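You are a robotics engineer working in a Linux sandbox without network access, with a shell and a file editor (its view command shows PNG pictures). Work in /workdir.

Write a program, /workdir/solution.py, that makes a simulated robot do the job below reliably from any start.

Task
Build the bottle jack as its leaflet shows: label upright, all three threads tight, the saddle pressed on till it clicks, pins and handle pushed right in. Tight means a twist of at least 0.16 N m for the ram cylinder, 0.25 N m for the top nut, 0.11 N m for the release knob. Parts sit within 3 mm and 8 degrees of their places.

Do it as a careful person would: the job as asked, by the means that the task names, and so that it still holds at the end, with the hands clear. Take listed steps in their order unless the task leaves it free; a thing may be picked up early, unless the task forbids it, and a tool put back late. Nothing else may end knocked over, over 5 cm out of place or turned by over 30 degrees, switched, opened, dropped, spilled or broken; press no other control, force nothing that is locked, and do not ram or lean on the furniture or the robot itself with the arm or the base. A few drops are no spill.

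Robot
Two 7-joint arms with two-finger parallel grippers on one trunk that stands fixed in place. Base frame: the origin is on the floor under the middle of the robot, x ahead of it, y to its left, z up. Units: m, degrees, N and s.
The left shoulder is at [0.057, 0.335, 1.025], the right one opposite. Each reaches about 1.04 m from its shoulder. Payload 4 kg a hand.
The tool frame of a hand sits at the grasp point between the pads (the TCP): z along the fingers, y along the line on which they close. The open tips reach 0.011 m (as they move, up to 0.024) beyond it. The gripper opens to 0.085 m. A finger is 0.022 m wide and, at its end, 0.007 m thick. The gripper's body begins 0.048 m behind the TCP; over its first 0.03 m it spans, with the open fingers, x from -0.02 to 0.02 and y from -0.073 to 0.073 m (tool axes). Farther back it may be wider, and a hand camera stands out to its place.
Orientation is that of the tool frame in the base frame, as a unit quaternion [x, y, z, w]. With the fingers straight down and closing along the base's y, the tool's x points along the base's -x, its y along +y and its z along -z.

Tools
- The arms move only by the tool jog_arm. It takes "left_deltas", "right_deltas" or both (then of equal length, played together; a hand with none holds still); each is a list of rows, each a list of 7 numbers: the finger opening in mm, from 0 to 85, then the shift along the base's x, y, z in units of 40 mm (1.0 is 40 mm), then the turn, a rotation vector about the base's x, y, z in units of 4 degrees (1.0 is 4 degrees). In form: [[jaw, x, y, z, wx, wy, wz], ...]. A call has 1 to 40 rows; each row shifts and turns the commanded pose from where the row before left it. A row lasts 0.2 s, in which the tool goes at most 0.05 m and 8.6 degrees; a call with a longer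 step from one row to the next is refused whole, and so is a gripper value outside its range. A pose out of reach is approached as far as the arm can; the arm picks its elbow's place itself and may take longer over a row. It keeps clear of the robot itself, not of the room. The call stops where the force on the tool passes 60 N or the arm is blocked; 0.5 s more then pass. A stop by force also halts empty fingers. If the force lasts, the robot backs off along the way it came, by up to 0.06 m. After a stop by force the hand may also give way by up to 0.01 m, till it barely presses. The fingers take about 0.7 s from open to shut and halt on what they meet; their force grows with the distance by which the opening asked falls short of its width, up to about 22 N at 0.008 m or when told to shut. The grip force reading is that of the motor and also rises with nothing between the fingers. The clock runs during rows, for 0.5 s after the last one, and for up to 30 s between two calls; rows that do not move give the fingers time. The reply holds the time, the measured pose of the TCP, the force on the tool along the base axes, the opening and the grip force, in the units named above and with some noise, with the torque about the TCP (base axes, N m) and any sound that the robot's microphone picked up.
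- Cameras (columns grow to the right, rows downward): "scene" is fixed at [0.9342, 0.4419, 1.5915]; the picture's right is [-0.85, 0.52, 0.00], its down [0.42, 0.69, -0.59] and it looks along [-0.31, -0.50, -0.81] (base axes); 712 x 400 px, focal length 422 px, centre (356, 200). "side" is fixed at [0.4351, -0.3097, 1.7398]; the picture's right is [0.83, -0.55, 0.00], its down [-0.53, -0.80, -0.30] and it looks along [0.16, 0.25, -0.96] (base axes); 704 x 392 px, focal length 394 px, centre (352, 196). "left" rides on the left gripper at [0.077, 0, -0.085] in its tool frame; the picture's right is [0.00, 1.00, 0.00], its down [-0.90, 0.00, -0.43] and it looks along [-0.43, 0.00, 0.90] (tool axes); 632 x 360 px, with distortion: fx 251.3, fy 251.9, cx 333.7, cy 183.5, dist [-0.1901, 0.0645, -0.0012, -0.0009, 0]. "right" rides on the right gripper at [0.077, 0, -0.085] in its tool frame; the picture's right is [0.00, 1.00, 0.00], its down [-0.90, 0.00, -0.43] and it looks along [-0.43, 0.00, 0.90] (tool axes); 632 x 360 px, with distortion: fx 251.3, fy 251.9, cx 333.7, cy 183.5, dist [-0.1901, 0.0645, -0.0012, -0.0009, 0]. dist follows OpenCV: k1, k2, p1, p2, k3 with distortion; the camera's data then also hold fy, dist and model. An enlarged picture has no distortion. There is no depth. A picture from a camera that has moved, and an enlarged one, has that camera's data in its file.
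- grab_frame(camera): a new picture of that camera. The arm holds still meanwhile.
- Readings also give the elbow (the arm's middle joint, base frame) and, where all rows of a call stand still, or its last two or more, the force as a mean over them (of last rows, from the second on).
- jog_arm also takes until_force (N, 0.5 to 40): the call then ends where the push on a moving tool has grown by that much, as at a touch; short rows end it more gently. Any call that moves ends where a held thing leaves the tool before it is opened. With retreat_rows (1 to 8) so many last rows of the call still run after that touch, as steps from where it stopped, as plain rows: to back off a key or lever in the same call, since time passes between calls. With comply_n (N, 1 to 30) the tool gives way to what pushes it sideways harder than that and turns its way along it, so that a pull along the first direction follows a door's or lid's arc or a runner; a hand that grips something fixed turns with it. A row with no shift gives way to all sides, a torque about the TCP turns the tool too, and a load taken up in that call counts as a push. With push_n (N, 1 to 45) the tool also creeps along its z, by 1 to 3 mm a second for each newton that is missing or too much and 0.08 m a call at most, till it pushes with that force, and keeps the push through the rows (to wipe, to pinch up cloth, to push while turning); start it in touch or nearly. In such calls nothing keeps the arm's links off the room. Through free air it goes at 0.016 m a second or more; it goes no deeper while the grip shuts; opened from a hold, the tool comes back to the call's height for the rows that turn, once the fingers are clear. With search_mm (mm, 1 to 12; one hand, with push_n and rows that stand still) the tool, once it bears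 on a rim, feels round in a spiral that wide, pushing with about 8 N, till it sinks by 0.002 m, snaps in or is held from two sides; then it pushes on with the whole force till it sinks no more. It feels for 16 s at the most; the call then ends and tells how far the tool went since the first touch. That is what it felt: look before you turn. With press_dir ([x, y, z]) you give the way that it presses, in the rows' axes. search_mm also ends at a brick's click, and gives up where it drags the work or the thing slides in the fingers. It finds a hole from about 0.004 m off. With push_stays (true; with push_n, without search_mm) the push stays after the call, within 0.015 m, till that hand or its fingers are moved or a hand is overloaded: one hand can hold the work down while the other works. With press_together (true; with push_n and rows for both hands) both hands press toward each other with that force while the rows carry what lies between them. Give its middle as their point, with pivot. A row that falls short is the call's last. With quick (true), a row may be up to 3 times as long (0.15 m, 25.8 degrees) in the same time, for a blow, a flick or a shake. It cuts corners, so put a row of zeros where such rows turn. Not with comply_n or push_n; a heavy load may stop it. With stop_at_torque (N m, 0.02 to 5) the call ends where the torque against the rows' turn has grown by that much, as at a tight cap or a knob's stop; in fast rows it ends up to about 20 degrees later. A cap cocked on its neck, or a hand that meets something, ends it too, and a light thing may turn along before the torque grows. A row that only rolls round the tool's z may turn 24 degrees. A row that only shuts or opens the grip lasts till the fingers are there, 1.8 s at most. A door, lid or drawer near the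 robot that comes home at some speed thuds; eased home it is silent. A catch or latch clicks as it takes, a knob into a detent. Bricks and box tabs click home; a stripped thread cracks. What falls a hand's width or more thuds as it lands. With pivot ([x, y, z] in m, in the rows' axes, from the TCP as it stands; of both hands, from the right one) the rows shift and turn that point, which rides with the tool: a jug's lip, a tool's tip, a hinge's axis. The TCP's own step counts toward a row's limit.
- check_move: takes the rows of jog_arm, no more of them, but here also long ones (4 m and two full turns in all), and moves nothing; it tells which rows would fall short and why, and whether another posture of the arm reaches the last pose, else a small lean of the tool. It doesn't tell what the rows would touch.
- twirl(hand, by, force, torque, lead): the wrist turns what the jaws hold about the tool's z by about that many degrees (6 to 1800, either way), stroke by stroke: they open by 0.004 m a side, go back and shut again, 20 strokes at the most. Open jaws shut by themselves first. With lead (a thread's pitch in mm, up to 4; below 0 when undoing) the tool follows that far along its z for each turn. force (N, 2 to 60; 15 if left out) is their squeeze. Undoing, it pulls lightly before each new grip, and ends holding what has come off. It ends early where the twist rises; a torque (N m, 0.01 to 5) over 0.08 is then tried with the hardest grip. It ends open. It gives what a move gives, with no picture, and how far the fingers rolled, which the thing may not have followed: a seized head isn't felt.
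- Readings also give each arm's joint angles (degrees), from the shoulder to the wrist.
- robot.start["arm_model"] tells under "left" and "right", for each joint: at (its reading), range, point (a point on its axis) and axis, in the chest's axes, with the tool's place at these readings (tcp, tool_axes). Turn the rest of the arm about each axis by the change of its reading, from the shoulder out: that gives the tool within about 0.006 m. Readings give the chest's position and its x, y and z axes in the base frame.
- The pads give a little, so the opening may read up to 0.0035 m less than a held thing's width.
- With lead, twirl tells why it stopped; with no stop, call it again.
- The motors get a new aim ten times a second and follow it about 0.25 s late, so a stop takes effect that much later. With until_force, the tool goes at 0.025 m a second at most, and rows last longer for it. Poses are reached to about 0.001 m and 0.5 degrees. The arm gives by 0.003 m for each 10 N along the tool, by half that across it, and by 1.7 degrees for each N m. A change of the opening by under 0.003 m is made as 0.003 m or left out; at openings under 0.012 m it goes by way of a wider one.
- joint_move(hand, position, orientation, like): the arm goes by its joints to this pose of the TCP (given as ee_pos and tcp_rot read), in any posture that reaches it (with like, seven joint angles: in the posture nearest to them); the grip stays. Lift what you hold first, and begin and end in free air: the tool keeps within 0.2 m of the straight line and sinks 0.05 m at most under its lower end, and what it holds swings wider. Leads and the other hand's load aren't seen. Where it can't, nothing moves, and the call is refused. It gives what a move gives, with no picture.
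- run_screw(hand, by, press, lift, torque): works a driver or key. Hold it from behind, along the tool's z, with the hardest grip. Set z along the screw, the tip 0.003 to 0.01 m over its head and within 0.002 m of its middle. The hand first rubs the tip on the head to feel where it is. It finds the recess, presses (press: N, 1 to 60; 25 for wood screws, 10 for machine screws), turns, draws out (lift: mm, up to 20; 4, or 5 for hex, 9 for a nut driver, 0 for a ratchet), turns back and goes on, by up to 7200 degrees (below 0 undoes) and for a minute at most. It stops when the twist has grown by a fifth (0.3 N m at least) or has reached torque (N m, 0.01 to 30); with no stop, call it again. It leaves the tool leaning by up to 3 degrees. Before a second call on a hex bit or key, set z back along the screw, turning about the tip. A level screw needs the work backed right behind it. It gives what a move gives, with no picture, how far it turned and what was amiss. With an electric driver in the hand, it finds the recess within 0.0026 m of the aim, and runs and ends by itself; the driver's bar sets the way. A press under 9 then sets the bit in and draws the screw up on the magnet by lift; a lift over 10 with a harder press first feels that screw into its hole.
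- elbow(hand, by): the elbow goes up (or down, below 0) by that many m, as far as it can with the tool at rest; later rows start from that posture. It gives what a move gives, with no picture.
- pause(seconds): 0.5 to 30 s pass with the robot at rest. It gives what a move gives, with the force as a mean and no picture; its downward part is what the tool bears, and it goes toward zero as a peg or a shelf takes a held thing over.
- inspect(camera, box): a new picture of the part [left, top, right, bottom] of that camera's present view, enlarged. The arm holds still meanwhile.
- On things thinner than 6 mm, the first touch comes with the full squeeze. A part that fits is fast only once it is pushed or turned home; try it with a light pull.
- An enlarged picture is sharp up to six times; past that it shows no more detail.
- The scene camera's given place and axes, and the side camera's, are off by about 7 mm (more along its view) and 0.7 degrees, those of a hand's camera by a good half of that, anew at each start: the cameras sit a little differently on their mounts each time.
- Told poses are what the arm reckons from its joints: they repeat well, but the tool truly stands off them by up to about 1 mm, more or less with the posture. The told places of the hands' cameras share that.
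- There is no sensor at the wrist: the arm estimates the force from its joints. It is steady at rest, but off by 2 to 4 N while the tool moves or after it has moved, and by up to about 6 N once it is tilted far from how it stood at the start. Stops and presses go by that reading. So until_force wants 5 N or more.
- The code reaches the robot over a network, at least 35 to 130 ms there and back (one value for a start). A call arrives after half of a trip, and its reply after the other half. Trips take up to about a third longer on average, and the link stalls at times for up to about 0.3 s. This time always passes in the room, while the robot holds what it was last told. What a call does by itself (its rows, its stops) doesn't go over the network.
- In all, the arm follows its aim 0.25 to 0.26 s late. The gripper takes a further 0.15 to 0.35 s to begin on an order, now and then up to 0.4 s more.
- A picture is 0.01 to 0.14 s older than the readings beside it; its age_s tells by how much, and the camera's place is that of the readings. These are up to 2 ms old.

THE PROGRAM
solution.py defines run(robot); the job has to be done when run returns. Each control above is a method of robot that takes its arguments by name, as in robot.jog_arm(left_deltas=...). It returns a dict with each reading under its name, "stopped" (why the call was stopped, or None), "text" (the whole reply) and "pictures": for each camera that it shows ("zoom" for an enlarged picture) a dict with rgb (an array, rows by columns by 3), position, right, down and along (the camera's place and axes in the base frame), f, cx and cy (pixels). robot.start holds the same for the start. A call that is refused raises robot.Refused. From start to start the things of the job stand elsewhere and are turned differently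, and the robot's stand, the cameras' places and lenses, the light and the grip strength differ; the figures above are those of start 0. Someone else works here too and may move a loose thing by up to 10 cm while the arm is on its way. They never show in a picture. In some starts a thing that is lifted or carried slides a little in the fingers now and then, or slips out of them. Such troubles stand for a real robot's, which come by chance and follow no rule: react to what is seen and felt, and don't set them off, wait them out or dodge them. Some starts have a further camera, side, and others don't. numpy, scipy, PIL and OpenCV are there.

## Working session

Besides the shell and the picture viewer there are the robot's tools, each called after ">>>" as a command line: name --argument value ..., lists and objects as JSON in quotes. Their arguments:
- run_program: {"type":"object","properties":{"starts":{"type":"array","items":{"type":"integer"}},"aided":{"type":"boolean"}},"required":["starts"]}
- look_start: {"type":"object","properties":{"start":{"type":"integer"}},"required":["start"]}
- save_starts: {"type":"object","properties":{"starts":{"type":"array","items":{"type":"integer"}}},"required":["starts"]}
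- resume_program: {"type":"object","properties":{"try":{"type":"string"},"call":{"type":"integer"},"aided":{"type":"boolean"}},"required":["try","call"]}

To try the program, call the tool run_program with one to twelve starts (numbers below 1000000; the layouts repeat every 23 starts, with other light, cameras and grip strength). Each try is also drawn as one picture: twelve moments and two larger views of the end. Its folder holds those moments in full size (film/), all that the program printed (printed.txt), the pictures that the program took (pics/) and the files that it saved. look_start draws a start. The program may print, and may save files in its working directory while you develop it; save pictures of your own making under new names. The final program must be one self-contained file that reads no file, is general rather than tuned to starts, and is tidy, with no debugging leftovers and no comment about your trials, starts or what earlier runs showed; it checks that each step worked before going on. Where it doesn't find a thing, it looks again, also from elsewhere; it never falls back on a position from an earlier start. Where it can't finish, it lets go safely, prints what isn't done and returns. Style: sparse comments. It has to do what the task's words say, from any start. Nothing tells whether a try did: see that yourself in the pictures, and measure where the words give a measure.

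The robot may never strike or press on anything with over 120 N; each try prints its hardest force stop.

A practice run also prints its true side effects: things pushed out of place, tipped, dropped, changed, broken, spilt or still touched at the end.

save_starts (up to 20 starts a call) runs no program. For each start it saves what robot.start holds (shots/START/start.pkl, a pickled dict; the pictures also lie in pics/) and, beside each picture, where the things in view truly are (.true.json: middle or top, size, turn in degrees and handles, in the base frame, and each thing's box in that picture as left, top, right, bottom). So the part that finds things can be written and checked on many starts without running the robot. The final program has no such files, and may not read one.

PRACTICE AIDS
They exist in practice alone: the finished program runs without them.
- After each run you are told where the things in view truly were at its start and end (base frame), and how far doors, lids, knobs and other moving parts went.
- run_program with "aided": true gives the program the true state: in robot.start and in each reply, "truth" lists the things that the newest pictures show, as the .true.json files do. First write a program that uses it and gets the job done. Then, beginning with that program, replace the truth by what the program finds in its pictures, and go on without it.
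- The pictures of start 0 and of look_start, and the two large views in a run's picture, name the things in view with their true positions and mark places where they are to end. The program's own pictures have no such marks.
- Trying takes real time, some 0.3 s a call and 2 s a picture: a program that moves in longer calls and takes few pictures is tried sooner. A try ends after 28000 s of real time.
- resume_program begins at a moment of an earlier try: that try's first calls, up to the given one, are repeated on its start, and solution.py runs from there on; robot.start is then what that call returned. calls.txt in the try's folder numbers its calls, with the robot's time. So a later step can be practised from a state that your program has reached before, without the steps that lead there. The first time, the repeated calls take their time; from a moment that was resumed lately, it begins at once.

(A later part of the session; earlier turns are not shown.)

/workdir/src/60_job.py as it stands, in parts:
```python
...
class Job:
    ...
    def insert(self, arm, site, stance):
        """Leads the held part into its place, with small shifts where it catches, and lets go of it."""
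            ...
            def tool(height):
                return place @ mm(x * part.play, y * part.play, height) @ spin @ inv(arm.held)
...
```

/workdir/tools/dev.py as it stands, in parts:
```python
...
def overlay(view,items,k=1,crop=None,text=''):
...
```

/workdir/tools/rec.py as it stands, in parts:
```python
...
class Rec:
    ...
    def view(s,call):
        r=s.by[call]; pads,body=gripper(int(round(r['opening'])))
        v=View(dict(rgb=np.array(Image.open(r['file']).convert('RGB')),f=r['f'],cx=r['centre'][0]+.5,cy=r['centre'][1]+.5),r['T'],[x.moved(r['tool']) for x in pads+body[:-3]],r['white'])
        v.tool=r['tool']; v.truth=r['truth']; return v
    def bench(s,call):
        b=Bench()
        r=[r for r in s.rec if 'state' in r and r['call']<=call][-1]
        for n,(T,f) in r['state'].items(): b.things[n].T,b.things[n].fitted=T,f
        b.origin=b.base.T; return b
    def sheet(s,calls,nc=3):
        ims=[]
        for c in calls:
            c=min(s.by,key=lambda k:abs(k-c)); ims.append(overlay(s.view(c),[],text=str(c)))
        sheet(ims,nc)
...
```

```bash
cd /workdir; cat src/50_plan.py src/90_dev.py; cat tools/rec.py tools/mk.sh; cat exp/r8.py
```

```text
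# ---------------------------------------------------------------- planning

BACK = 40
HOVER = 12
Stance = namedtuple("Stance", "cost arm hold tool look postures")


def gaps(points, poses, solids, reach):
    """For each pose of the tool, how much room these points have to spare."""
    world = points[:, :3] @ poses[:, :3, :3].transpose(0, 2, 1) + poses[:, None, :3, 3]
    return (clearance(world, solids, reach + points[:, 3].max()) - points[:, 3]).min(1)


class Site:
    """A pose T at which to take hold of a part or let go of it, over a top at level, with the way out for the part.
    The target of a site on the jack is the point that the hand's camera has to see past the part."""

    def __init__(self, part, T, out, level, solids, toll=0.0, target=None, grips=None, sweep=0, lean=EYE):
        self.part, self.T, self.out, self.level, self.solids, self.toll = part, T @ lean, out, level, solids, toll
        self.target, self.grips, self.sweep, self.lean = target, grips or part.grips, sweep, lean
        self.estimates, self.stances = {}, {}

    def estimate(self, arm):
        """The cost of each hold at each spin, going by tilt, reach, balance and the top alone."""
        if arm not in self.estimates:
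            grips, linkage = self.grips, arm.linkage
            tools = self.T @ grips.tools
            tilt = np.degrees(np.arccos(np.clip(-tools[..., 2, 2], -1, 1)))
            wrist = linkage.wrist(tools)
            reach = np.max([np.linalg.norm(wrist + way, axis=-1) for way in (0, self.out, -BACK * MM * tools[..., :3, 2])], 0)
            lever = ((grips.spots - self.part.middle) @ self.T[:3, :3].T * np.cross(tools[..., :3, 1], Z)).sum(-1)
            lever = np.abs(lever) / (self.part.overhang * MM) * self.out.any()
            cost = grips.costs + (tilt / 55) ** 2 + (np.maximum(reach - 0.68, 0) / 0.035) ** 3 + lever ** 2
            cost += (np.maximum(-arm.side * wrist[..., 1] - 0.35, 0) / 0.15) ** 2
            ok = (tilt < 76) & (lever < 1.5)
            if self.target is not None:
                cost += 2 * np.maximum(tools[..., :3, 0] @ self.T[:3, 2], 0)
            elif self.out.any() and not self.part.soft:
                ok &= np.abs(tools[..., 2, 1]) < 0.27
                cost += 4 * np.abs(tools[..., 2, 1])
            ok &= (reach < linkage.FARTHEST) & (np.linalg.norm(wrist, axis=-1) > linkage.NEAREST)
            corners, up = grips.corners[np.nonzero(ok)[1]], tools[ok][:, None, 2]
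            ok[ok] = ((corners[..., :3] * up[..., :3]).sum(-1) + up[..., 3] - corners[..., 3]).min(1, initial=9) > self.level
            self.estimates[arm] = np.where(ok, cost, np.inf).astype(np.float32)
        return self.estimates[arm]

    def stance(self, arm, index):
        """The best way for that arm to take that hold here, with all obstacles and its joints' limits weighed."""
        if (arm, index) not in self.stances:
            costs, best = self.estimate(arm)[:, index], Stance(np.inf, *[None] * 5)
            for spin in np.argsort(costs):
                if costs[spin] + 0.3 >= best.cost:
                    break
                found = self.weigh(arm, self.grips.holds[index], self.T @ self.grips.tools[spin, index], costs[spin])
                best = found if found and found.cost < best.cost else best
            self.stances[arm, index] = best
        return self.stances[arm, index]

    def weigh(self, arm, hold, tool, cost):
        near = [tool @ turn(Z, a) for a in np.linspace(0, self.sweep, 1 + abs(self.sweep) // 15)]
        near += [tool @ mm(z=-d) for d in (BACK / 2, BACK)]
        points = hand_points(round(hold.width + hold.gap), False)
        spare = gaps(points, np.array(near), self.solids, 6 * MM).min()
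        shut = gaps(hand_points(round(hold.width), False), tool[None], self.solids, 6 * MM)[0]
        if spare < 0 or self.out.any() and shut < (-0.9 if self.part.soft else 0.5) * MM:
            return None
        look = self.lookout(hold, tool)
        away = [shift(self.out / 2) @ tool, shift(self.out) @ tool, look] if self.out.any() else []
        if away and gaps(hand_points(round(hold.width), True), np.array(away), self.solids, MM).min() < 0:
            return None
        postures, strain = arm.linkage.postures(np.array([near[-1], *near[:-2], *away]))
        if len(postures):
            bones = arm.linkage.bones(arm.linkage.forward(postures.reshape(-1, 7))[1]).reshape(len(postures), -1, 3)
            apart_from = clearance(bones, arm.partner.bulk(arm.partner.home), 0.12) - 0.025
            free = np.min([clearance(bones, self.solids, 0.1), bones[..., 2] - TABLE, apart_from], (0, 2)) > 0.075
            postures, strain = postures[free], strain[free]
        if not len(postures) or arm.linkage.reach(look) > arm.linkage.FARTHEST:
            return None
        high = points[apply(tool, points[:, :3])[:, 2] > self.level + 9 * MM]
        crowding = max(1 - gaps(high, tool[None], self.solids, 6 * MM)[0] / (6 * MM), 0)
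        return Stance(cost + crowding + strain.min() / 2, arm, hold, tool, look, postures[strain < strain.min() + 0.7])

    def lookout(self, hold, tool):
        """Where the hand waits with the part: at the end of the way out, or beside it so that the target shows."""
        hover = shift(self.out) @ tool
        if self.target is None:
            return hover
        axis = self.T[:3, 2]
        aside = unit(np.cross(axis, np.cross(axis, tool[:3, 0])))
        screens = [s.moved(hover) for s in gripper(round(hold.width))[0]] + self.part.shape.placed(shift(self.out) @ self.T)
        offsets = np.r_[np.outer((0, 12, 24, 36), aside), np.outer((26, -26), np.cross(axis, aside))] * MM
        seen = ~hidden(self.target - offsets - aside * 3 * MM, pos(hover @ MOUNT), screens)
        return shift(offsets[seen.argmax()]) @ hover

    def best(self, arms):
        """The best stance here over all holds."""
        choices = sorted((cost, k, index) for k, arm in enumerate(arms) for index, cost in enumerate(self.estimate(arm).min(0)))
        best = Stance(np.inf, *[None] * 5)
        for cost, k, index in choices:
            if cost + 0.3 >= best.cost:
                break
            best = min(best, self.stance(arms[k], index), key=lambda stance: stance.cost)
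        return best


Move = namedtuple("Move", "total start end pick place")


def first_move(starts, stops, goals, arms):
    """The first move of the cheapest chain of up to three that takes a part from a start over stops to a goal."""
    sites = starts + stops + goals
    costs = np.array([[site.estimate(arm).min(0) + 0.5 for arm in arms] for site in sites])
    shape, costs = costs.shape[1:], costs.reshape(len(sites), -1)
    tolls, known = np.array([site.toll for site in sites]), set()
    for _ in range(2500):
        at, legs, ends = np.where(np.arange(len(sites)) < len(starts), tolls, np.inf), [], []
        for _ in range(3 if stops else 1):
            taken = at[:, None] + costs
            given = taken.min(0) + costs
            at = given.min(1) + tolls
            legs.append((taken.argmin(0), given.argmin(1)))
            ends.append(at[-len(goals):].copy())
            at[:len(starts)] = at[-len(goals):] = np.inf
        last, goal = np.unravel_index(np.argmin(ends), np.shape(ends))
        if ends[last][goal] == np.inf:
            return None
        site, chain = len(sites) - len(goals) + goal, []
        for came, holds in legs[last::-1]:
            chain += [(site, holds[site]), (came[holds[site]], holds[site])]
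            site = chain[-1][0]

        def stance(site, hold):
            k, index = np.unravel_index(hold, shape)
            return sites[site].stance(arms[k], index)
        fresh = [link for link in [chain[0], *chain[:0:-1]] if link not in known]
        if not fresh:
            return Move(ends[last][goal], sites[chain[-1][0]], sites[chain[-2][0]], stance(*chain[-1]), stance(*chain[-2]))
        known.add(fresh[0])
        costs[fresh[0]] = stance(*fresh[0]).cost
    return None


def find_route(arm, targets, solids):
    """Postures that take the arm, and what it holds, to one of the target postures clear of everything."""
    linkage, points = arm.linkage, hand_points(round(arm.opening), True)
    if arm.load:
        points = np.r_[points, np.c_[apply(arm.held, arm.load.shape.hull[::3]), 0 * arm.load.shape.hull[::3, 0]]]
    solids = solids + [block(-700, 700, -900, 900, -100, 0, shift(0.9, 0, TABLE))]
    targets = sorted(targets, key=lambda q: np.abs(q - arm.q).max() + np.abs(q - arm.q).sum() / 3)

    def passes(a, b, ends, spare, ramp):
        tools, joints, _ = linkage.forward(np.linspace(a, b, int(np.abs(b - a).max() / 2.5) + 2))
        gone = np.abs(tools[:, None] - ends)[..., :3, :].max(2) @ (0.04, 0.04, 0.04, 1)
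        need = np.minimum((spare + ramp * gone).min(1), 25 * MM)
        bones = linkage.bones(joints)
        return ((linkage.reach(tools) < 0.733).all() and (bones[:, -1, 0] > 0.12).all()
                and clearance(bones, solids, 0.1).min() > 0.06 and (gaps(points, tools, solids, 25 * MM) >= need).all())

    def lifted(q, rise, back):
        tool = linkage.forward(q)[0][0]
        inward = -unit(linkage.wrist(tool) * (1, 1, 0)) * (linkage.reach(tool) > 0.62)
        return linkage.raised(q, rise * unit(Z + inward / 3 - back * tool[:3, 2]))

    rng = np.random.default_rng(0)
    rises = [(0, 0), (0.06, 0), (0, 0.06), (0.06, 0.06), (0.12, 0.06), (0.06, 0.12), (0.14, 0.14), (0.22, 0.22)]
    for k, (first, second) in enumerate(rises + list(rng.uniform(0.03, 0.25, (60, 2)))):
        for q, back in product(targets[:2], (0, 4)):
            ends = linkage.forward([arm.q, q])[0]
            spare = np.minimum(gaps(points, ends, solids, 25 * MM) * 0.6, 25 * MM) - MM
            vias = [lifted(end, rise, back) for end, rise in ((arm.q, first), (q, second)) if rise]
            if k >= len(rises):
                vias.insert(1, lifted(np.mean(vias, axis=0) + rng.normal(0, 12, 7), 0.1, 0))
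            if all(passes(a, b, ends, spare, 3 / (15 + k)) for a, b in zip([arm.q, *vias], [*vias, q])):
                return [*vias, q]
    raise Trouble(f"there is no clear way for the {arm.name} arm")


# ---------------------------------------------------------------- DEV ONLY
import pickle, time, traceback
exec_truth = None
class Dev:
    truth = {}; calls = 0; clock = 0; rec = []; t0 = time.time(); log = None; troubles = []
def say(*a):
    Dev.log = Dev.log or open("log.txt", "w")
    print(f"{Dev.calls:4d} {Dev.clock:5.0f}", *a, file=Dev.log, flush=True)
class Spy:
    def __init__(s, r): s.r = r; s.start = r.start; s.Refused = r.Refused
    def __getattr__(s, n):
        f = getattr(s.r, n)
        def g(**k):
            out = f(**k); Dev.calls += 1; Dev.clock = out.get("clock", Dev.clock)
            tr = out.get("truth")
            if tr is not None and n == "inspect": Dev.now = tr["things"] if isinstance(tr, dict) else tr
            heard = re.findall(r"heard[^\n]*", out["text"])
            if n == "twirl": say("  twirl", re.findall(r"rolled: \S+|stopped: [^\n]{0,70}", out["text"]), np.round(out[k["hand"] + "_ee_pos"], 4), out[k["hand"] + "_ft_torque"])
            elif out["stopped"] or heard: say("  ", n, re.sub(r"the force on the tool changed by as much as was asked", "touch", out["stopped"] or "")[:90], heard, [out.get(h + "_contact_force") for h in ("left", "right") if h + "_deltas" in k])
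            return out
        return g
Dev.now = []
def err(thing, T):
    c = apply(T, thing.shape.centre); ts = [t for t in Dev.now if t["name"] == NAMES.get(thing.name, thing.name)]
    if not ts: return ""
    t = min(ts, key=lambda t: norm(c - t["centre"])); return f"e{np.round((c - t['centre']) * 1000, 1)} y{t['yaw']:.0f} t{t['tilt']}"
def v3(v): return str(np.round(np.array(v) * 1000, 1))
def wrapm(cls, name):
    def deco(g):
        f = getattr(cls, name); setattr(cls, name, lambda *a, **k: g(f, *a, **k))
    return deco
_fit = fit; Dev.fits = []
def fit(shape, T, views, give, others=(), spreads=COARSE):
    f = _fit(shape, T, views, give, others, spreads); Dev.fits.append(f); return f
def scores():
    s = [round(float(f.score), 2) for f in Dev.fits]; Dev.fits = []; return f"s{s[0]}/{max(s)}x{len(s)}" if s else ""
def keep(kind, **k): Dev.rec.append(dict(kind=kind, call=Dev.calls, truth=Dev.now, **k))
def state(b): return {n: (t.T, t.fitted) for n, t in b.things.items()}
@wrapm(Arm, "shoot")
def _(f, arm, *a):
    v = f(arm, *a); Dev.rec.append(dict(kind="shot", call=Dev.calls, truth=Dev.now, f=v.f, centre=v.centre, T=v.T, tool=arm.T, opening=arm.opening, white=v.white, arm=arm.name)); return v
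@wrapm(Arm, "overlook")
def _(f, arm, *a):
    v = f(arm, *a); keep("mosaic", png=cv2.imencode(".png", v.rgb)[1], blank=np.packbits(v.blank), f=v.f, centre=v.centre, T=v.T, tool=arm.T, white=v.white); return v
@wrapm(Arm, "calibrate")
def _(f, arm):
    ok = f(arm); d = inv(MOUNT) @ arm.mount; say("calibrate", arm.name, ok, v3(pos(d)), np.degrees(rotvec(d)).round(2)); return ok
@wrapm(Bench, "appraise")
def _(f, b, thing, T, views, spreads, *a):
    r = f(b, thing, T, views, spreads, *a); Dev.app.append((len(spreads), float(r.score))); return r
Dev.app = []
@wrapm(Bench, "identify")
def _(f, b, thing, cands, *a):
    Dev.app = []; ok = f(b, thing, cands, *a); Dev.fits = []
    say(" identify", thing.name, ok, "rough", sorted([round(s, 2) for n, s in Dev.app if n == 3], reverse=True)[:4], "zoom", [round(s, 2) for n, s in Dev.app if n == 4], (v3(thing.centre) + f" yaw {yaw_of(thing.T):.0f} " + err(thing, thing.T)) if ok else ""); return ok
@wrapm(Bench, "survey")
def _(f, b, arms, due):
    t = time.time(); keep("survey", state=state(b), due=due.name); f(b, arms, due); say(f"survey {time.time() - t:.0f}s missing", [t.name for t in b.things.values() if t.T is None])
@wrapm(Bench, "spot")
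def _(f, b, arm, thing):
    T = thing.T; Dev.fits = []; keep("spot", state=state(b), name=thing.name)
    try: f(b, arm, thing)
    finally: say(" spot", thing.name, scores(), "" if thing.T is None else "moved " + v3(thing.centre - apply(T, thing.shape.centre)) + " " + err(thing, thing.T))
@wrapm(Bench, "spot_base")
def _(f, b, arm, *a):
    T = b.base.T; Dev.fits = []; keep("base", state=state(b))
    try: f(b, arm, *a)
    finally: say("  base", scores(), "moved", v3(pos(b.base.T) - pos(T)), f"yaw {yaw_of(b.base.T):.1f}", err(b.base, b.base.T))
@wrapm(Bench, "spot_load")
def _(f, b, arm, view):
    H = arm.held; Dev.fits = []; keep("load", state=state(b), name=arm.load.name, held=H); ok = f(b, arm, view); p = arm.load
    say("  load", p.name, ok, scores(), "slid", v3(apply(arm.held - H, p.shape.centre)), np.degrees(rotvec(arm.held @ inv(H))).round(1), err(p, arm.T @ arm.held)); return ok
@wrapm(Bench, "spot_place")
def _(f, b, arm):
    P = f(b, arm)
    if P is not None: d = inv(b.base.T @ arm.load.goal) @ P; say("  place", scores(), v3(pos(P) - pos(b.base.T @ arm.load.goal)), np.degrees(rotvec(d)).round(1))
    return P
@wrapm(Bench, "height")
def _(f, b, part, arms, around):
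    Dev.fits = []; keep("height", state=state(b), name=part.name, around=around); h = f(b, part, arms, around); say(" height", part.name, h and round(h, 1), scores(), err(part, part.T)); return h
@wrapm(Job, "plan")
def _(f, job, part):
    t = time.time(); m = f(job, part); tl = lambda T: round(angle(T[:3, 2], -Z))
    say(f"PLAN {part.name} {'to goal' if m.end.target is not None else 'to stop ' + v3(pos(m.end.T))} {m.pick.arm.name} tilt {tl(m.pick.tool)}/{tl(m.place.tool)} w{m.pick.hold.width} cost {m.total:.1f} {time.time() - t:.0f}s"); return m
@wrapm(Job, "squeeze")
def _(f, job, arm, part, hold):
    Dev.grips = []
    try: f(job, arm, part, hold)
    finally: say("  squeeze", Dev.grips, "F", arm.force, "off", v3(pos(inv(arm.T) @ arm.aim)))
Dev.grips = []
@wrapm(Arm, "grip")
def _(f, arm, o):
    f(arm, o); Dev.grips.append((round(float(o), 1), round(arm.opening, 1), arm.squeeze))
RESUME = None
ARM = ("mount", "white", "jaw", "held", "hold", "engaged")
def dump(job, part):
    b = job.bench; s = Dev.start
    d = dict(start={k: s[k] for k in ("arm_model", "chest position", "chest axes")}, lens={a.name: {**a.lens, "rgb": a.lens["rgb"].shape} for a in job.arms},
             arms=[{k: getattr(a, k) for k in ("mount", "white", "jaw", "aim")} for a in job.arms], origin=b.origin, surveys=job.surveys, part=part.name, call=Dev.calls,
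             things={n: {k: v for k, v in vars(t).items() if k in ("T", "fitted", "misses", "either_end")} for n, t in b.things.items()})
    pickle.dump(d, open(f"state_{Dev.calls}.pkl", "wb"))
@wrapm(Job, "install")
def _(f, job, part):
    if Dev.skip and Dev.skip != part.name: return
    Dev.skip = None; say("INSTALL", part.name); f(job, part); Dev.done.append(part.name)
@wrapm(Job, "plan")
def _(f, job, part):
    dump(job, part); return f(job, part)
@wrapm(Job, "finish")
def _(f, job, part):
    dump(job, part); say(" finish"); return f(job, part)
@wrapm(Job, "survey")
def _(f, job, part):
    dump(job, part); return f(job, part)
Dev.skip = None; Dev.done = []
def make(robot):
    spy = Spy(robot)
    if not RESUME: Dev.start = spy.start; return Job(spy)
    import base64; d = pickle.loads(base64.b64decode(RESUME)); Dev.skip, Dev.calls = d["part"], d["call"]
    Dev.start = spy.start = {**robot.start, **d["start"], "pictures": {n: {**l, "rgb": np.zeros(l["rgb"], np.uint8)} for n, l in d["lens"].items()}}
    job = Job(spy); job.prepare = lambda: None; job.surveys, job.bench.origin = d["surveys"], d["origin"]
    for a, v in zip(job.arms, d["arms"]): vars(a).update(v)
    for n, v in d["things"].items(): vars(job.bench.things[n]).update(v)
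    return job
EXPERIMENT = None
@wrapm(Job, "let_go")
def _(f, job, arm):
    p = arm.load; L = inv(job.bench.base.T @ p.goal) @ arm.T @ arm.held; say("  let go at", v3(pos(L)), "F", arm.force); f(job, arm)
@wrapm(Job, "press")
def _(f, job, part, *a):
    r = f(job, part, *a); say(" press", part.name, a, round(r[1], 1)); return r
_label = label_pose
def label_pose(T, views, others):
    r = _label(T, views, others); say("  label", round(yaw_of(r[0])), r[0][2, 2] > 0, r[1]); return r
_print = print
def print(*a, **k):
    if "file" not in k: say("!!", *a); Dev.troubles.append(a); return _print(Dev.calls, *a) if len(Dev.troubles) < 9 else None
    _print(*a, **k)
def run(robot):
    np.set_printoptions(suppress=True, linewidth=200)
    try: (EXPERIMENT or Job.run)(make(robot))
    except Exception: _print(traceback.format_exc()[-900:]); say(traceback.format_exc())
    pickle.dump(Dev.rec, open("rec.pkl", "wb")); _print(f"done {len(Dev.done)} calls {Dev.calls} clock {Dev.clock:.0f} real {time.time() - Dev.t0:.0f}")
import sys,os
sys.path.insert(0,'/workdir/tools')
from dev import *
class Rec:
    def __init__(s,run):
        s.dir=sorted(glob.glob('/workdir/runs/*_start*'))[-1] if run=='-' else glob.glob(f'/workdir/runs/{run}*')[0]
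        s.rec=pickle.load(open(s.dir+'/rec.pkl','rb'))
        fs=sorted(glob.glob(s.dir+'/pics/*_zoom.png'),key=lambda f:int(os.path.basename(f).split('_')[0]))
        s.shots=[r for r in s.rec if r['kind']=='shot']
        if len(fs)!=len(s.shots): print('count',len(fs),len(s.shots))
        for r,f in zip(s.shots[::-1],fs[::-1]): r['file']=f
        s.by={r['call']:r for r in s.shots}
    def view(s,call):
        r=s.by[call]; pads,body=gripper(int(round(r['opening'])))
        v=View(dict(rgb=np.array(Image.open(r['file']).convert('RGB')),f=r['f'],cx=r['centre'][0]+.5,cy=r['centre'][1]+.5),r['T'],[x.moved(r['tool']) for x in pads+body[:-3]],r['white'])
        v.tool=r['tool']; v.truth=r['truth']; return v
    def bench(s,call):
        b=Bench()
        r=[r for r in s.rec if 'state' in r and r['call']<=call][-1]
        for n,(T,f) in r['state'].items(): b.things[n].T,b.things[n].fitted=T,f
        b.origin=b.base.T; return b
    def sheet(s,calls,nc=3):
        ims=[]
        for c in calls:
            c=min(s.by,key=lambda k:abs(k-c)); ims.append(overlay(s.view(c),[],text=str(c)))
        sheet(ims,nc)
if __name__=='__main__':
    Rec(sys.argv[1]).sheet([int(a) for a in sys.argv[2:]],min(3,len(sys.argv)-2))
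def mosaics(R,call):
    out=[]; pads,body=gripper(85)
    for r in [r for r in R.rec if r['kind']=='mosaic' and r['call']<=call][-2:]:
        rgb=cv2.imdecode(r['png'],1); v=View(dict(rgb=rgb,f=r['f'],cx=r['centre'][0]+.5,cy=r['centre'][1]+.5),r['T'],[x.moved(r['tool']) for x in pads+body[:-3]],r['white'])
        v.blank=np.unpackbits(r['blank'])[:rgb.shape[0]*rgb.shape[1]].reshape(rgb.shape[:2])>0; out.append(v)
    return out
# usage: mk.sh [state.pkl|-] [experiment.py]
cd /workdir; (cat src/[0-8]*.py; head -1 tools/truthmap.py; cat src/90_dev.py
if [ -n "$1" ] && [ "$1" != "-" ]; then echo "RESUME = '$(base64 -w0 $1)'"; fi
if [ -n "$2" ]; then cat $2; fi) > solution.py; python3 -m py_compile solution.py && wc -l solution.py
def tr(part):
    ts = [t for t in Dev.now if t["name"] == NAMES.get(part.name, part.name)]
    return np.r_[np.array(ts[0]["centre"]) * 1000, ts[0]["tilt"]] if ts else np.zeros(4)
def snap(arm, part, c):
    arm.shoot(apply(shift(c), circle(0.036 if part.shape is O_RING else 0.024, 0, 12)), 10); return tr(part)
def EXPERIMENT(job):
    b = job.bench; job.withdraw(job.arms[0])
    for name, mid, r in (("O-ring", 26, 22.5), ("wiper ring", 14.6, 11)):
        part = b.things[name]
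        for theta, phi in ((35, 40), (35, 25), (25, 40), (15, 40)):
            t = np.radians(theta); u = (mid + 1.5) * np.cos(t) - 2 * np.sin(t); n = r * np.sin(t) + 3 * np.cos(t)
            holds = [Hold(turn(X, -s * theta) @ mm(0, s * u, n + 5) @ turn(Y, 180 + phi) @ mm(11, 0, -tip_reach(4)), 4, 9, Y * s * mid * MM, 0) for s in (1, -1)]
            st = Site(part, part.T, np.zeros(3), TABLE, b.obstacles(part), grips=Grips(holds)).best(job.arms); arm = st.arm
            if not arm: _print(name, theta, phi, "no stance"); continue
            before = part.T; job.approach(st); b.spot(arm, part); c = pos(part.T)
            over = shift(c - pos(before)) @ st.tool; home = snap(arm, part, c)
            down = over[:3, :3] @ (-np.sin(np.radians(phi)), 0, np.cos(np.radians(phi))) * MM
            def rel(): return snap(arm, part, c + Z * max(arm.T[2, 3] - over[2, 3], 0)) - home
            for back, ask in ((2, 0), (1, 0)):
                arm.grip(13); arm.glide([(shift(-down * 6) @ over, 5), (over, 2)], 9); ok = arm.move(shift(down * 11) @ over, 1, 5)
                d0 = (pos(arm.T) - pos(over)) @ down / MM ** 2; f0 = arm.force[2]
                tool = shift(down * (d0 - back + 1)) @ over; arm.move(tool, 1)
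                arm.grip(ask); o1 = arm.opening; d1 = (pos(arm.T) - pos(over)) @ down / MM ** 2; k = Dev.calls + 1; t1 = rel(); arm.move(mm(z=12) @ tool, 2)
                arm.glide([(mm(z=z) @ tool, 12) for z in (27, 12) * 3], None); t3 = rel()
                _print(k, name[:2], theta, phi, f"d{d0:.1f} f{f0} d{d1:.1f} o{o1:.1f}>{arm.opening:.1f}", t1, t3)
                if arm.opening > 2:
                    put = shift(np.r_[-t3[:2], 0] * MM) @ tool
                    arm.glide([(mm(z=5) @ put, 3), (mm(z=1) @ put, 1)], 6); arm.grip(13); arm.move(mm(z=12) @ put, 3)
                if norm(rel()[:3]) > 3.3: _print("off seat", rel()); break
            else:
                job.withdraw(arm); continue
            job.withdraw(arm); break
```

```bash
cd /workdir; lg(){ awk -v a=$2 -v b=$3 '$1>=a && $1<=b' runs/$1/log.txt | grep -v "identify\|twirl" | cut -c1-${4:-170}; }; ls runs | tail -8; lg 056_start0 0 240
```

```text
053_start8
054_start8
055_start8
056_start0
056_start1
056_start11
056_start14
056_start8
   7     6 calibrate left True [-1.3 -5.   8.4] [ 0.28 -0.15  0.17]
  14    11 calibrate right True [ 0.1 -1.4  4.5] [-0.06  0.09 -0.35]
  14    11 INSTALL release knob
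  59    20   label 161 True True
  67    20 survey 103s missing []
  79    91   base s0.73/0.73x1 moved [-2.  -0.2 -1.8] yaw -0.0 e[-0.7 -0.3 -2.2] y-90 t0
  85   102   base s0.72/0.72x1 moved [1.  8.2 0.3] yaw 6.3 e[-0.9  0.1 -1.8] y-84 t0
  85   102 PLAN release knob to goal right tilt 30/30 w25 cost 2.4 0s
  93   121  spot release knob s0.52/0.53x10 moved [-1.8  0.1  0.2] e[-0.8 -0.2  0.7] y-24 t0
  95   125   squeeze [(0.0, 25.6, 21.6)] F [ 2.4 -1.1 -1. ] off [ 0.5 -0.2  0. ]
 106   148   base s0.64/0.64x6 moved [ 1.9 -0.   1.1] yaw 6.0 e[ 0.8  0.2 -0.6] y-84 t0
 107   148   load release knob True s0.5/0.58x14 slid [ 1.5  0.  -1.4] [-0.1 -0.1  0.1] e[-2.9  2.1  1. ] y-78 t1
 107   148   place s0.54/0.54x1 [-0.4  0.2  0.1] [0. 0. 0.]
 108   152    jog_arm stopped in row 10 (right hand): touch; the commanded pose now lies on the row's line, as f [] [[0.0, -1.7, -0.5]]
 110   153   base s0.63/0.63x6 moved [-0.2 -0.1 -0.2] yaw 6.0 e[ 0.7  0.1 -0.8] y-84 t0
 111   153   load release knob True s0.54/0.54x14 slid [-0.1  0.   0. ] [-0.   0.1  0. ] e[-3.1  1.9  0.3] y-78 t0
 111   153   place s0.54/0.54x1 [-0.3 -0.1  0.1] [0. 0. 0.]
 112   157    jog_arm stopped in row 10 (right hand): touch; the commanded pose now lies on the row's line, as f [] [[1.6, -0.9, -1.1]]
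 114   158   base s0.63/0.63x6 moved [ 0.2 -0.   0.4] yaw 5.9 e[ 0.8  0.1 -0.4] y-84 t0
 115   158   load release knob True s0.52/0.53x14 slid [-0. -0.  0.] [-0.   0.1  0. ] e[-2.6  1.9  1.4] y-79 t1
 115   158   place s0.54/0.54x1 [-0.2  0.   0.2] [0. 0. 0.]
 116   161    jog_arm stopped in row 11 (right hand): touch; the commanded pose now lies on the row's line, as f [] [[2.6, -0.4, -0.8]]
 118   163   base s0.62/0.62x6 moved [-0.   0.1 -0.2] yaw 6.0 e[ 0.8  0.1 -0.6] y-84 t0
 119   163   load release knob True s0.55/0.55x14 slid [-0. -0. -0.] [-0.  0.  0.] e[-2.7  1.7  0.9] y-78 t0
 119   163   place s0.56/0.56x1 [-0.5  0.2  0.1] [0. 0. 0.]
 120   166    jog_arm stopped in row 11 (right hand): touch; the commanded pose now lies on the row's line, as f [] [[1.4, -0.8, -1.2]]
 122   168   base s0.62/0.62x6 moved [ 0.1 -0.2 -0.1] yaw 6.0 e[ 0.9 -0.  -0.7] y-84 t0
 123   168   load release knob True s0.54/0.55x14 slid [-0.  0.  0.] [-0.   0.1  0. ] e[-2.6  1.8  1.2] y-79 t1
 123   168   place s0.55/0.55x1 [-0.3  0.   0.2] [0. 0. 0.]
 124   171    jog_arm stopped in row 10 (right hand): touch; the commanded pose now lies on the row's line, as f [] [[1.6, -0.9, 0.5]]
 126   173   base s0.64/0.64x6 moved [-0.2  0.2 -0. ] yaw 6.0 e[ 0.7  0.2 -0.7] y-84 t0
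 127   173   load release knob True s0.54/0.55x14 slid [-0. -0. -0.] [-0.  0.  0.] e[-2.8  1.4  0.7] y-78 t1
 127   173   place s0.55/0.55x1 [ 0.1 -0.   0.1] [0. 0. 0.]
 128   176    jog_arm stopped in row 10 (right hand): touch; the commanded pose now lies on the row's line, as f [] [[1.7, -0.8, 1.2]]
 130   177   base s0.64/0.64x6 moved [-0.   0.1 -0.1] yaw 6.0 e[ 0.8  0.2 -0.8] y-84 t0
 131   177   load release knob True s0.54/0.55x14 slid [-0.  0. -0.] [-0.   0.1  0. ] e[-2.7  2.4  0.9] y-79 t1
 131   177   place s0.54/0.54x1 [-0.5  0.2  0. ] [0. 0. 0.]
 132   180    jog_arm stopped in row 9 (right hand): touch; the commanded pose now lies on the row's line, as fa [] [[1.0, -1.0, -0.5]]
 134   182   base s0.63/0.63x6 moved [ 0.1 -0.1  0.1] yaw 6.0 e[ 0.8  0.1 -0.7] y-84 t0
 135   182   load release knob True s0.55/0.55x14 slid [-0. -0.  0.] [-0.  0.  0.] e[-2.8  2.1  0.6] y-79 t1
 135   182   place s0.54/0.54x1 [-0.6  0.1 -0.1] [0. 0. 0.]
 138   188   base s0.63/0.64x6 moved [-0.6 -0.7 -0. ] yaw 6.2 e[ 1.4  0.4 -0.7] y-84 t0
 139   188   load release knob True s0.46/0.48x14 slid [0.6 0.  0.2] [ 0.1 -0.1 -0. ] e[-1.8  1.7  0.5] y-92 t1
 139   188   place s0.54/0.54x1 [-0.4  0.1  0.4] [0. 0. 0.]
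 140   192    jog_arm stopped in row 11 (right hand): touch; the commanded pose now lies on the row's line, as f [] [[2.7, -0.5, 0.6]]
 142   193   base s0.63/0.63x6 moved [-0.2  0.2 -0.2] yaw 6.2 e[ 1.3  0.5 -0.9] y-84 t0
 143   193   load release knob True s0.45/0.47x14 slid [-0. -0.  0.] [ 0.  -0.1 -0. ] e[-2.8  1.7  0.4] y-93 t1
 143   193   place s0.53/0.53x1 [-0.6  0.1  0.1] [0. 0. 0.]
 144   197    jog_arm stopped in row 9 (right hand): touch; the commanded pose now lies on the row's line, as fa [] [[1.6, -1.1, 0.5]]
 145   198 !! release knob: the release knob does not go in
 148   204 !! release knob: joint_move was refused: it found no way there; nothing moved
 151   208   load release knob True s0.45/0.52x14 slid [-3.1 -0.   3.5] [ 0.1 -5.1 -0.1] e[ 0.8  2.4 -0.4] y-9 t0
 152   211   let go at [-117.7  -37.8  -17. ] F [ 0.3  0.  -0.3]
 186   245 survey 12s missing []
 202   290   base s0.66/0.66x1 moved [-1.1  0.8 -0.4] yaw 6.4 e[ 0.3  1.5 -1.2] y-84 t0
 208   300   base s0.64/0.64x6 moved [-0.7  4.7  0.1] yaw 6.2 e[-0.5  1.2 -1.1] y-84 t0
 208   300 PLAN release knob to goal right tilt 0/0 w25 cost 1.0 0s
 215   309  spot release knob s0.6/0.61x10 moved [-1.  -0.5  0. ] e[-0.2  0.7 -0.4] y-9 t0
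 217   313   squeeze [(0.0, 25.6, 22.4)] F [-0.5 -0.7  0.6] off [0.2 0.1 0. ]
 224   326   base s0.68/0.68x1 moved [ 0.1 -0.6  0.6] yaw 6.2 e[-0.6  0.4 -0.7] y-84 t0
 225   326   load release knob True s0.62/0.7x2 slid [ 1.  -0.  -0.9] [-0.  -1.9 -0. ] e[0.5 0.9 0.9] y102 t0
 225   326   place s0.64/0.64x1 [-0.1 -0.1 -0.1] [0. 0. 0.]
 228   332   base s0.3/0.3x6 moved [0. 0. 0.] yaw 6.2 e[-1.6  0.4 -7.7] y-85 t8
 228   332 !! release knob: the base is not where it was seen
 230   335    joint_move stopped (right hand): the held thing left the tool; the commanded pose is now the measured [] []
 231   336 !! release knob: the release knob is no longer in the fingers
```

```bash
cd /workdir; lg(){ awk -v a=$2 -v b=$3 '$1>=a && $1<=b' runs/$1/log.txt | grep -v "identify\|twirl" | cut -c1-${4:-170}; }; lg 056_start1 100 290
```

```text
 100   130   base s0.67/0.67x1 moved [-0.3 -0.3 -0.3] yaw 0.2 e[ 0.1 -0.4 -1. ] y-90 t0
 101   130   base s0.66/0.66x1 moved [-0.  0. -0.] yaw 0.1 e[ 0.1 -0.4 -1. ] y-90 t0
 102   130  height release knob 5.2 s0.6/0.6x3 e[0.5 0.1 1.1] y40 t0
 153   339   base s0.67/0.67x1 moved [ 0.2  0.1 -0.2] yaw 0.1 e[ 0.3 -0.2 -1.2] y-90 t0
 154   339  height release knob 1.8 s0.56/0.56x2 e[0.8 0.2 0.4] y42 t0
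 154   339 INSTALL O-ring
 154   339 PLAN O-ring to goal left tilt 42/42 w4 cost 3.3 1s
 164   361  spot O-ring s0.81/0.81x1 moved [-0.7 -0.4 -0.1] e[-0.4 -0.7  0.1] y-90 t0
 166   365   squeeze [(0.0, 4.0, 28.6)] F [-0.7  2.   2.1] off [-1.   1.5  0.6]
 173   378   base s0.67/0.67x1 moved [ 0.1 -0.9 -0.2] yaw 0.2 e[ 0.6 -1.  -1.3] y-90 t0
 174   378   load O-ring True s0.68/0.68x1 slid [ 0.3 -0.1  0.2] [-0.1 -0.4  0.8] e[-0.4 -0.7  0.4] y165 t1
 174   378   place s0.63/0.63x1 [-0.  -0.1  0.1] [0. 0. 0.]
 175   383   let go at [-0.4 -0.2 16.2] F [ 0.2 -0.1  1.4]
 177   387  finish
 178   387   base s0.68/0.68x1 moved [-0.3  0.3  0. ] yaw 0.2 e[ 0.4 -0.8 -1.3] y-90 t0
 179   387  height O-ring -0.5 s0.73/0.73x3 e[-0.1  0.4 -0.8] y164 t0
 179   387 INSTALL ram cylinder
 179   387 PLAN ram cylinder to goal left tilt 30/60 w31.8 cost 3.0 0s
 185   398  spot ram cylinder s0.6/0.6x10 moved [-0.1 -0.3 -0.7] e[ 0.3 -0.4 -0.8] y-56 t90
 187   403   squeeze [(0.0, 31.6, 32.8)] F [-1.1  0.4  0.9] off [-0.4  0.2  0.2]
 194   418   base s0.65/0.65x6 moved [ 0.2 -1.5  0.3] yaw -0.1 e[ 0.1 -2.1 -1.1] y-90 t0
 195   418   load ram cylinder True s0.46/0.54x14 slid [10.5  0.1  4.1] [ 0.1  1.6 -0. ] e[  0.9   1.3 -11.6] y75 t179
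 195   418   place s0.56/0.56x1 [0.1 0.6 0. ] [0. 0. 0.]
 196   423    jog_arm stopped in row 17 (left hand): touch; the commanded pose now lies on the row's line, as fa [] [[0.3, -0.7, 2.5]]
 196   423   let go at [0.5 0.4 3.3] F [ 0.3 -0.7  2.5]
 198   427  finish
 212   459   base s0.54/0.54x6 moved [-0.7  1.7 -0.5] yaw 0.1 e[-0.1 -0.4 -1.5] y-90 t0
 213   459   base s0.57/0.57x6 moved [ 0. -0.  0.] yaw 0.2 e[-0.1 -0.5 -1.5] y-90 t0
 214   459  height ram cylinder None s0.11/0.13x3 e[ -3.  -15.9  -4.1] y74 t161
 214   459 !! ram cylinder: the ram cylinder is not on the jack
 258   484 survey 41s missing ['ram cylinder']
 284   516 survey 25s missing ['ram cylinder']
```

```bash
cd /workdir; export OMP_NUM_THREADS=1 OPENBLAS_NUM_THREADS=1; cat tools/dev.py; cat > /tmp/a.py <<'E'
import sys; sys.path.insert(0,'/workdir/tools')
from rec import *
ims=[]
def ld(R,call):
    r=[r for r in R.rec if r['kind']=='load' and r['call']==call][0]; v=R.view(call); b=R.bench(call); p=b.things[r['name']]
    return v,b,p,v.tool@r['held']
for run,call in (('056_start0',107),('056_start0',111),('056_start0',225),('056_start1',195)):
    v,b,p,T=ld(Rec(run),call)
    ims.append(overlay(v,[(p.shape,T)],text=f'{run} {call}'))
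sheet(ims,2)
E
python3 /tmp/a.py
```

```text
import sys,glob,pickle,numpy as np
from PIL import Image,ImageDraw
np.set_printoptions(precision=3, suppress=True, linewidth=200)
for f in sorted(glob.glob('/workdir/src/[0-8]*.py')): exec(compile(open(f).read(),f,'exec'))
def overlay(view,items,k=1,crop=None,text=''):
    im=Image.fromarray(view.rgb).resize((view.size[0]*k,view.size[1]*k),Image.BICUBIC); d=ImageDraw.Draw(im)
    for it in items:
        T,e=it[1],it[0]
        if isinstance(e,Shape): e=e.seen(T,view.eye,view.screens+list(it[2] if len(it)>2 else []))
        uv=(view.project(apply(T,e.at))[0]+0.5)*k
        for u,v in uv: d.rectangle([u-1,v-1,u,v],fill=(0,255,0))
    if crop: im=im.crop([c*k for c in crop])
    if view.size[0]==632: im=im.rotate(180)
    ImageDraw.Draw(im).text((3,3),text,fill=(255,255,0))
    return im
def sheet(ims,nc=3,out='/tmp/m.png',scale=1):
    w=max(i.size[0] for i in ims); h=max(i.size[1] for i in ims)
    W=Image.new('RGB',(w*nc,h*((len(ims)+nc-1)//nc)))
    for j,im in enumerate(ims): W.paste(im,((j%nc)*w,(j//nc)*h))
    if scale!=1: W=W.resize((int(W.size[0]*scale),int(W.size[1]*scale)),Image.LANCZOS)
    W.save(out)
def show(T): return f"{(pos(T)*1000).round(2)} rv {np.degrees(rotvec(T)).round(2)}"
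from scipy.optimize import least_squares
def toolpose(pic): return camera_pose(pic)@inv(MOUNT)
def mkview(e,D=None):
    D=EYE if D is None else D
    tool=toolpose(e['pic']); pads,body=gripper(int(round(e['w']*1000)))
    v=View(e['pic'],tool@D@MOUNT,[s.moved(tool) for s in pads+body[:-3]]); v.tool=tool
    return v
import builtins
def dimfit(build,P,free,T,views,give,cam=False,spreads=(2,1.2,.7,.4,.25,.2),others=(),eps=0.3,D=None,quiet=False):
    """free dims + pose (+ camera correction) + per-picture shift"""
    P=dict(P); D=EYE.copy() if D is None else D; T0=T.copy(); P0=dict(P)
    groups={}; gi=[groups.setdefault(tuple(np.round(pos(v.tool),3)),len(groups)) for v in views]
    E=np.zeros((len(groups),3))
    for sp in np.repeat(spreads,2):
        sh=build(**P); rows=[]; rhs=[]; ws=[]
        dd=[]
        for k in free:
            for h in (0.003,-0.003):
                s2=build(**{**P,k:P[k]+h})
                if len(s2.at)==len(sh.at): break
            dd.append((s2.at-sh.at)/h)
        index={tuple(a):i for i,a in enumerate(np.c_[sh.at,sh.along])}
        n=6+len(free)+6+3*len(groups); sc=[]
        for v,g in zip(views,gi):
            if cam: v.T=v.tool@D@MOUNT
            base=v.T.copy(); v.T=shift(E[g])@v.T
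            e=sh.seen(T,v.eye,[*v.screens,*others]); ins=v.lay(T,e)[4]
            J,off,w,sure=match(v,T,e,sp*MM); v.T=base
            if not len(off): continue
            ids=np.array([index[tuple(a)] for a in np.c_[e.at,e.along][ins]])
            A=np.zeros((len(off),n)); A[:,:6]=J
            for j,d in enumerate(dd): A[:,6+j]=(J[:,:3]*d[ids]).sum(1)
            if cam:
                M=inv(v.tool@D)@T; pl=J[:,:3]@M[:3,:3].T; at=apply(M,e.at[ins]); A[:,6+len(free):12+len(free)]=-np.c_[pl,np.cross(at,pl)]
            A[:,12+len(free)+3*g:15+len(free)+3*g]=-J[:,:3]@T[:3,:3].T
            rows.append(A); rhs.append(off); ws.append(w*sure/(6*MM*(sp*MM)**2)); sc.append(w@sure/w.sum())
        A=np.vstack(rows); b=np.concatenate(rhs); w=np.concatenate(ws)
        pr=1/np.r_[np.maximum(give,1e-6),[3.]*len(free),slack(4,4,4,.5,.5,.5),[eps*MM]*E.size]**2
        x0=np.r_[twist_of(inv(T0)@T),[P[k]-P0[k] for k in free],twist_of(D),E.ravel()]
        H=A.T@(A*w[:,None])+np.diag(pr); x=np.linalg.solve(H,A.T@(w*b)-pr*x0)
        T=T@from_twist(x[:6])
        for j,k in enumerate(free): P[k]+=x[6+j]
        if cam: D=D@from_twist(x[6+len(free):12+len(free)])
        E+=x[12+len(free):].reshape(-1,3)
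    sd=np.sqrt(np.diag(np.linalg.inv(H)))
    if not quiet:
        print('T',show(T),'score',np.round(sc,2)); print('  ',' '.join(f"{k}={P[k]:.2f}({sd[6+j]:.2f})" for j,k in enumerate(free)))
        if cam: print('D',show(D),'\nE',(E*1000).round(2).tolist())
    return P,T,D
def sift_calib(es,eps=0.25):
    sift=cv2.SIFT_create(contrastThreshold=0.008,enable_precise_upscale=True); F=[]; groups={}
    for e in es:
        v=mkview(e); g=cv2.cvtColor(v.rgb,cv2.COLOR_RGB2GRAY)
        k,d=sift.detectAndCompute(g,None); uv=np.array([p.pt for p in k]); sz=np.array([p.size for p in k])
        ray=unit(np.c_[(uv-v.centre)/v.f,np.ones(len(uv))])
        ok=~hidden(v.eye+ray@v.T[:3,:3].T*0.3,v.eye,v.screens)&(sz/v.f<0.02)
        d=np.sqrt(d/d.sum(1,keepdims=True))
        F.append((groups.setdefault(tuple(np.round(pos(v.tool),3)),len(groups)),v.tool,ray[ok]@MOUNT[:3,:3].T,d[ok]))
    M=[]
    for i,a in enumerate(F):
        for b in F[:i]:
            if a[0]==b[0]: continue
            s=a[3]@b[3].T; j=s.argmax(1); o=np.sort(s,1); good=(np.sqrt(2-2*o[:,-1].clip(0,1))<0.8*np.sqrt(2-2*o[:,-2].clip(0,1)))&(s.argmax(0)[j]==np.arange(len(j)))
            for k in np.flatnonzero(good): M.append((a[0],b[0],a[1],b[1],a[2][k],b[2][j[k]]))
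    ga,gb,Ta,Tb,ra,rb=map(np.array,zip(*M)); n=len(groups)
    def res(x,full=False):
        D=from_twist(x[:6]); E=x[6:].reshape(-1,3); c=apply(D,pos(MOUNT))
        def f(T,r,g): return T[:,:3,:3]@c+T[:,:3,3]+E[g], np.einsum('nij,nj->ni',T[:,:3,:3],r@D[:3,:3].T)
        (oa,da),(ob,db)=f(Ta,ra,ga),f(Tb,rb,gb); nn=unit(np.cross(da,db))
        r=((oa-ob)*nn).sum(1)
        if full:
            t=(np.cross(ob-oa,db)*nn).sum(1)/np.linalg.norm(np.cross(da,db),axis=1); return r,oa+da*t[:,None]
        return r
    x=np.zeros(6+3*n); pr=np.r_[slack(4,4,4,.5,.5,.5),[eps*MM]*(3*n)]
    for s in (6,3,1.5,.7,.4,.25,.2,.2):
        r,Pt=res(x,True); w=((Pt[:,2]>0.72)&(Pt[:,2]<1.05))/(1+(r/(s*MM))**2)/(s*MM)
        o=least_squares(lambda x:np.r_[res(x)*w,x/pr],x,x_scale=pr); x=o.x
    r,Pt=res(x,True); inl=abs(r)<0.5*MM
    sd=np.sqrt(np.diag(np.linalg.inv(o.jac.T@o.jac)))
    print('matches',len(r),'inl',inl.sum(),'rms',r[inl].std()*1000,'D',show(from_twist(x[:6])),'sd',sd[:3]*1000,np.degrees(sd[3:6])); print('E',(x[6:]*1000).round(2).reshape(-1,3).tolist())
    z=Pt[inl][:,2]; print('z hist',[(round(b,4),c) for c,b in zip(*np.histogram(z,np.arange(.73,.765,.001))) if c>8])
    return from_twist(x[:6])
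def rectify(v,T,ext,ppm=8,grid=5,text=''):
    """picture of the plane z=0 of T; ext=(x0,x1,y0,y1) mm; x to the right, y up"""
    x0,x1,y0,y1=ext; xs=x0+(np.arange(int((x1-x0)*ppm))+.5)/ppm; ys=y1-(np.arange(int((y1-y0)*ppm))+.5)/ppm
    G=np.stack([*np.meshgrid(xs,ys),np.zeros((len(ys),len(xs)))],-1)*MM
    uv=v.project(apply(T,G))[0].astype(np.float32)
    im=Image.fromarray(cv2.remap(v.rgb,uv,None,cv2.INTER_CUBIC)); d=ImageDraw.Draw(im)
    for x in np.arange(np.ceil(x0/grid)*grid,x1,grid):
        for y in np.arange(np.ceil(y0/grid)*grid,y1,grid):
            u,w=(x-x0)*ppm-.5,(y1-y)*ppm-.5; d.line([u-2,w,u+2,w],fill=(0,255,0)); d.line([u,w-2,u,w+2],fill=(0,255,0))
        if x%(2*grid)==0: d.text(((x-x0)*ppm-5,im.size[1]-11),f'{x:.0f}',fill=(0,255,255))
    for y in np.arange(np.ceil(y0/grid/2)*grid*2,y1,grid*2): d.text((1,(y1-y)*ppm-6),f'{y:.0f}',fill=(0,255,255))
    d.text((25,2),text,fill=(255,255,0))
    return im
def sweep(views,T,rs,zs,n=72):
    a=np.arange(n)*2*np.pi/n; R,Zs,A=np.meshgrid(rs,zs,a); acc=np.zeros(R.shape[:2]); cnt=np.zeros(R.shape[:2])
    P=apply(T,np.stack([R*np.cos(A),R*np.sin(A),Zs],-1)*MM); Tn=np.stack([-np.sin(A),np.cos(A),0*A],-1)@T[:3,:3].T
    for v in views:
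        uv=v.project(P)[0]; t=unit(v.project(P+Tn*1e-4)[0]-uv); ins=v.inside(uv)
        m=uv.reshape(len(zs),-1,2).astype(np.float32)
        gx,gy=(cv2.remap(g,m,None,cv2.INTER_LINEAR).reshape(*R.shape,3) for g in v.slopes(0))
        ac=np.linalg.norm(gx*t[...,1:]-gy*t[...,:1],axis=-1); al=np.linalg.norm(gx*t[...,:1]+gy*t[...,1:],axis=-1)
        s=np.sqrt(np.maximum(ac-4*al,0)); acc+=(s*ins).sum(-1); cnt+=ins.sum(-1)
    return acc/np.maximum(cnt,20)
def profile(views,T,rr,zr,search=2,ppm=12,text='',top=10):
    from scipy.ndimage import maximum_filter
    rs=np.arange(*rr,0.4); zs=np.arange(*zr,0.5)
    for st in ((search/2,search/4,.2,.1) if search else ()):
        c=[(np.sort(sweep(views,T@mm(x*st,y*st),rs,zs,36).ravel())[-6:].mean(),x,y) for x in(-1,0,1) for y in(-1,0,1)]
        _,x,y=max(c); T=T@mm(x*st,y*st)
    rs=np.arange(*rr,0.1); zs=np.arange(*zr,0.2); S=sweep(views,T,rs,zs)
    pk=np.argwhere((S==maximum_filter(S,(7,7)))&(S>0.4*S.max())); pk=sorted(pk,key=lambda p:-S[tuple(p)])[:top]
    print(text,(pos(T)*1000).round(2),' '.join(f"({rs[j]:.1f},{zs[i]:.1f}):{S[i,j]:.1f}" for i,j in sorted(pk,key=lambda p:-p[1])))
    im=cv2.applyColorMap((S[::-1]/S.max()*255).astype(np.uint8),cv2.COLORMAP_INFERNO)[...,::-1]
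    im=Image.fromarray(im).resize((int((rr[1]-rr[0])*ppm),int((zr[1]-zr[0])*ppm)),Image.BILINEAR); d=ImageDraw.Draw(im)
    for r in range(int(np.ceil(rr[0]/5)*5),int(rr[1]),5):
        d.text(((r-rr[0])*ppm,im.size[1]-11),str(r),fill=(0,255,255))
        for z in range(int(np.ceil(zr[0]/5)*5),int(zr[1]),5): d.point(((r-rr[0])*ppm,(zr[1]-z)*ppm),fill=(0,255,0)); d.text((0,(zr[1]-z)*ppm-5),str(z),fill=(0,255,255))
    d.text((25,2),text,fill=(255,255,0))
    return im
def load_survey(run):
    d=pickle.load(open(f'{run}/survey.pkl','rb')); vs=[]
    for n in('left','right'):
        e=d[n]; pads,body=gripper(85)
        v=View(dict(rgb=e['rgb'],f=e['f'],cx=e['centre'][0]+.5,cy=e['centre'][1]+.5),e['T'],[s.moved(e['tool']) for s in pads+body[:-3]]); v.blank=e['blank']; vs.append(v)
    return vs,d['truth']
def sureplot(v,shape,T,others=(),k=2,spread=0.3,text=''):
    e=shape.seen(T,v.eye,[*v.screens,*others]); ins=v.lay(T,e)[4]; J,off,w,sure=match(v,T,e,spread*MM)
    im=Image.fromarray(v.rgb).resize((v.size[0]*k,v.size[1]*k),Image.BICUBIC); d=ImageDraw.Draw(im)
    uv=(v.project(apply(T,e.at[ins]))[0]+.5)*k
    for (x,y),s in zip(uv,sure): d.rectangle([x-1,y-1,x,y],fill=(int(255*(1-s)),int(255*s),0 if s>.3 else 255))
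    if len(uv):
        c=(uv.min(0)+uv.max(0))/2; h=np.ptp(uv,axis=0)/2+25; im=im.crop([*(c-h).astype(int),*(c+h).astype(int)])
    im=im.rotate(180); ImageDraw.Draw(im).text((3,3),text,fill=(255,255,0)); return im
```

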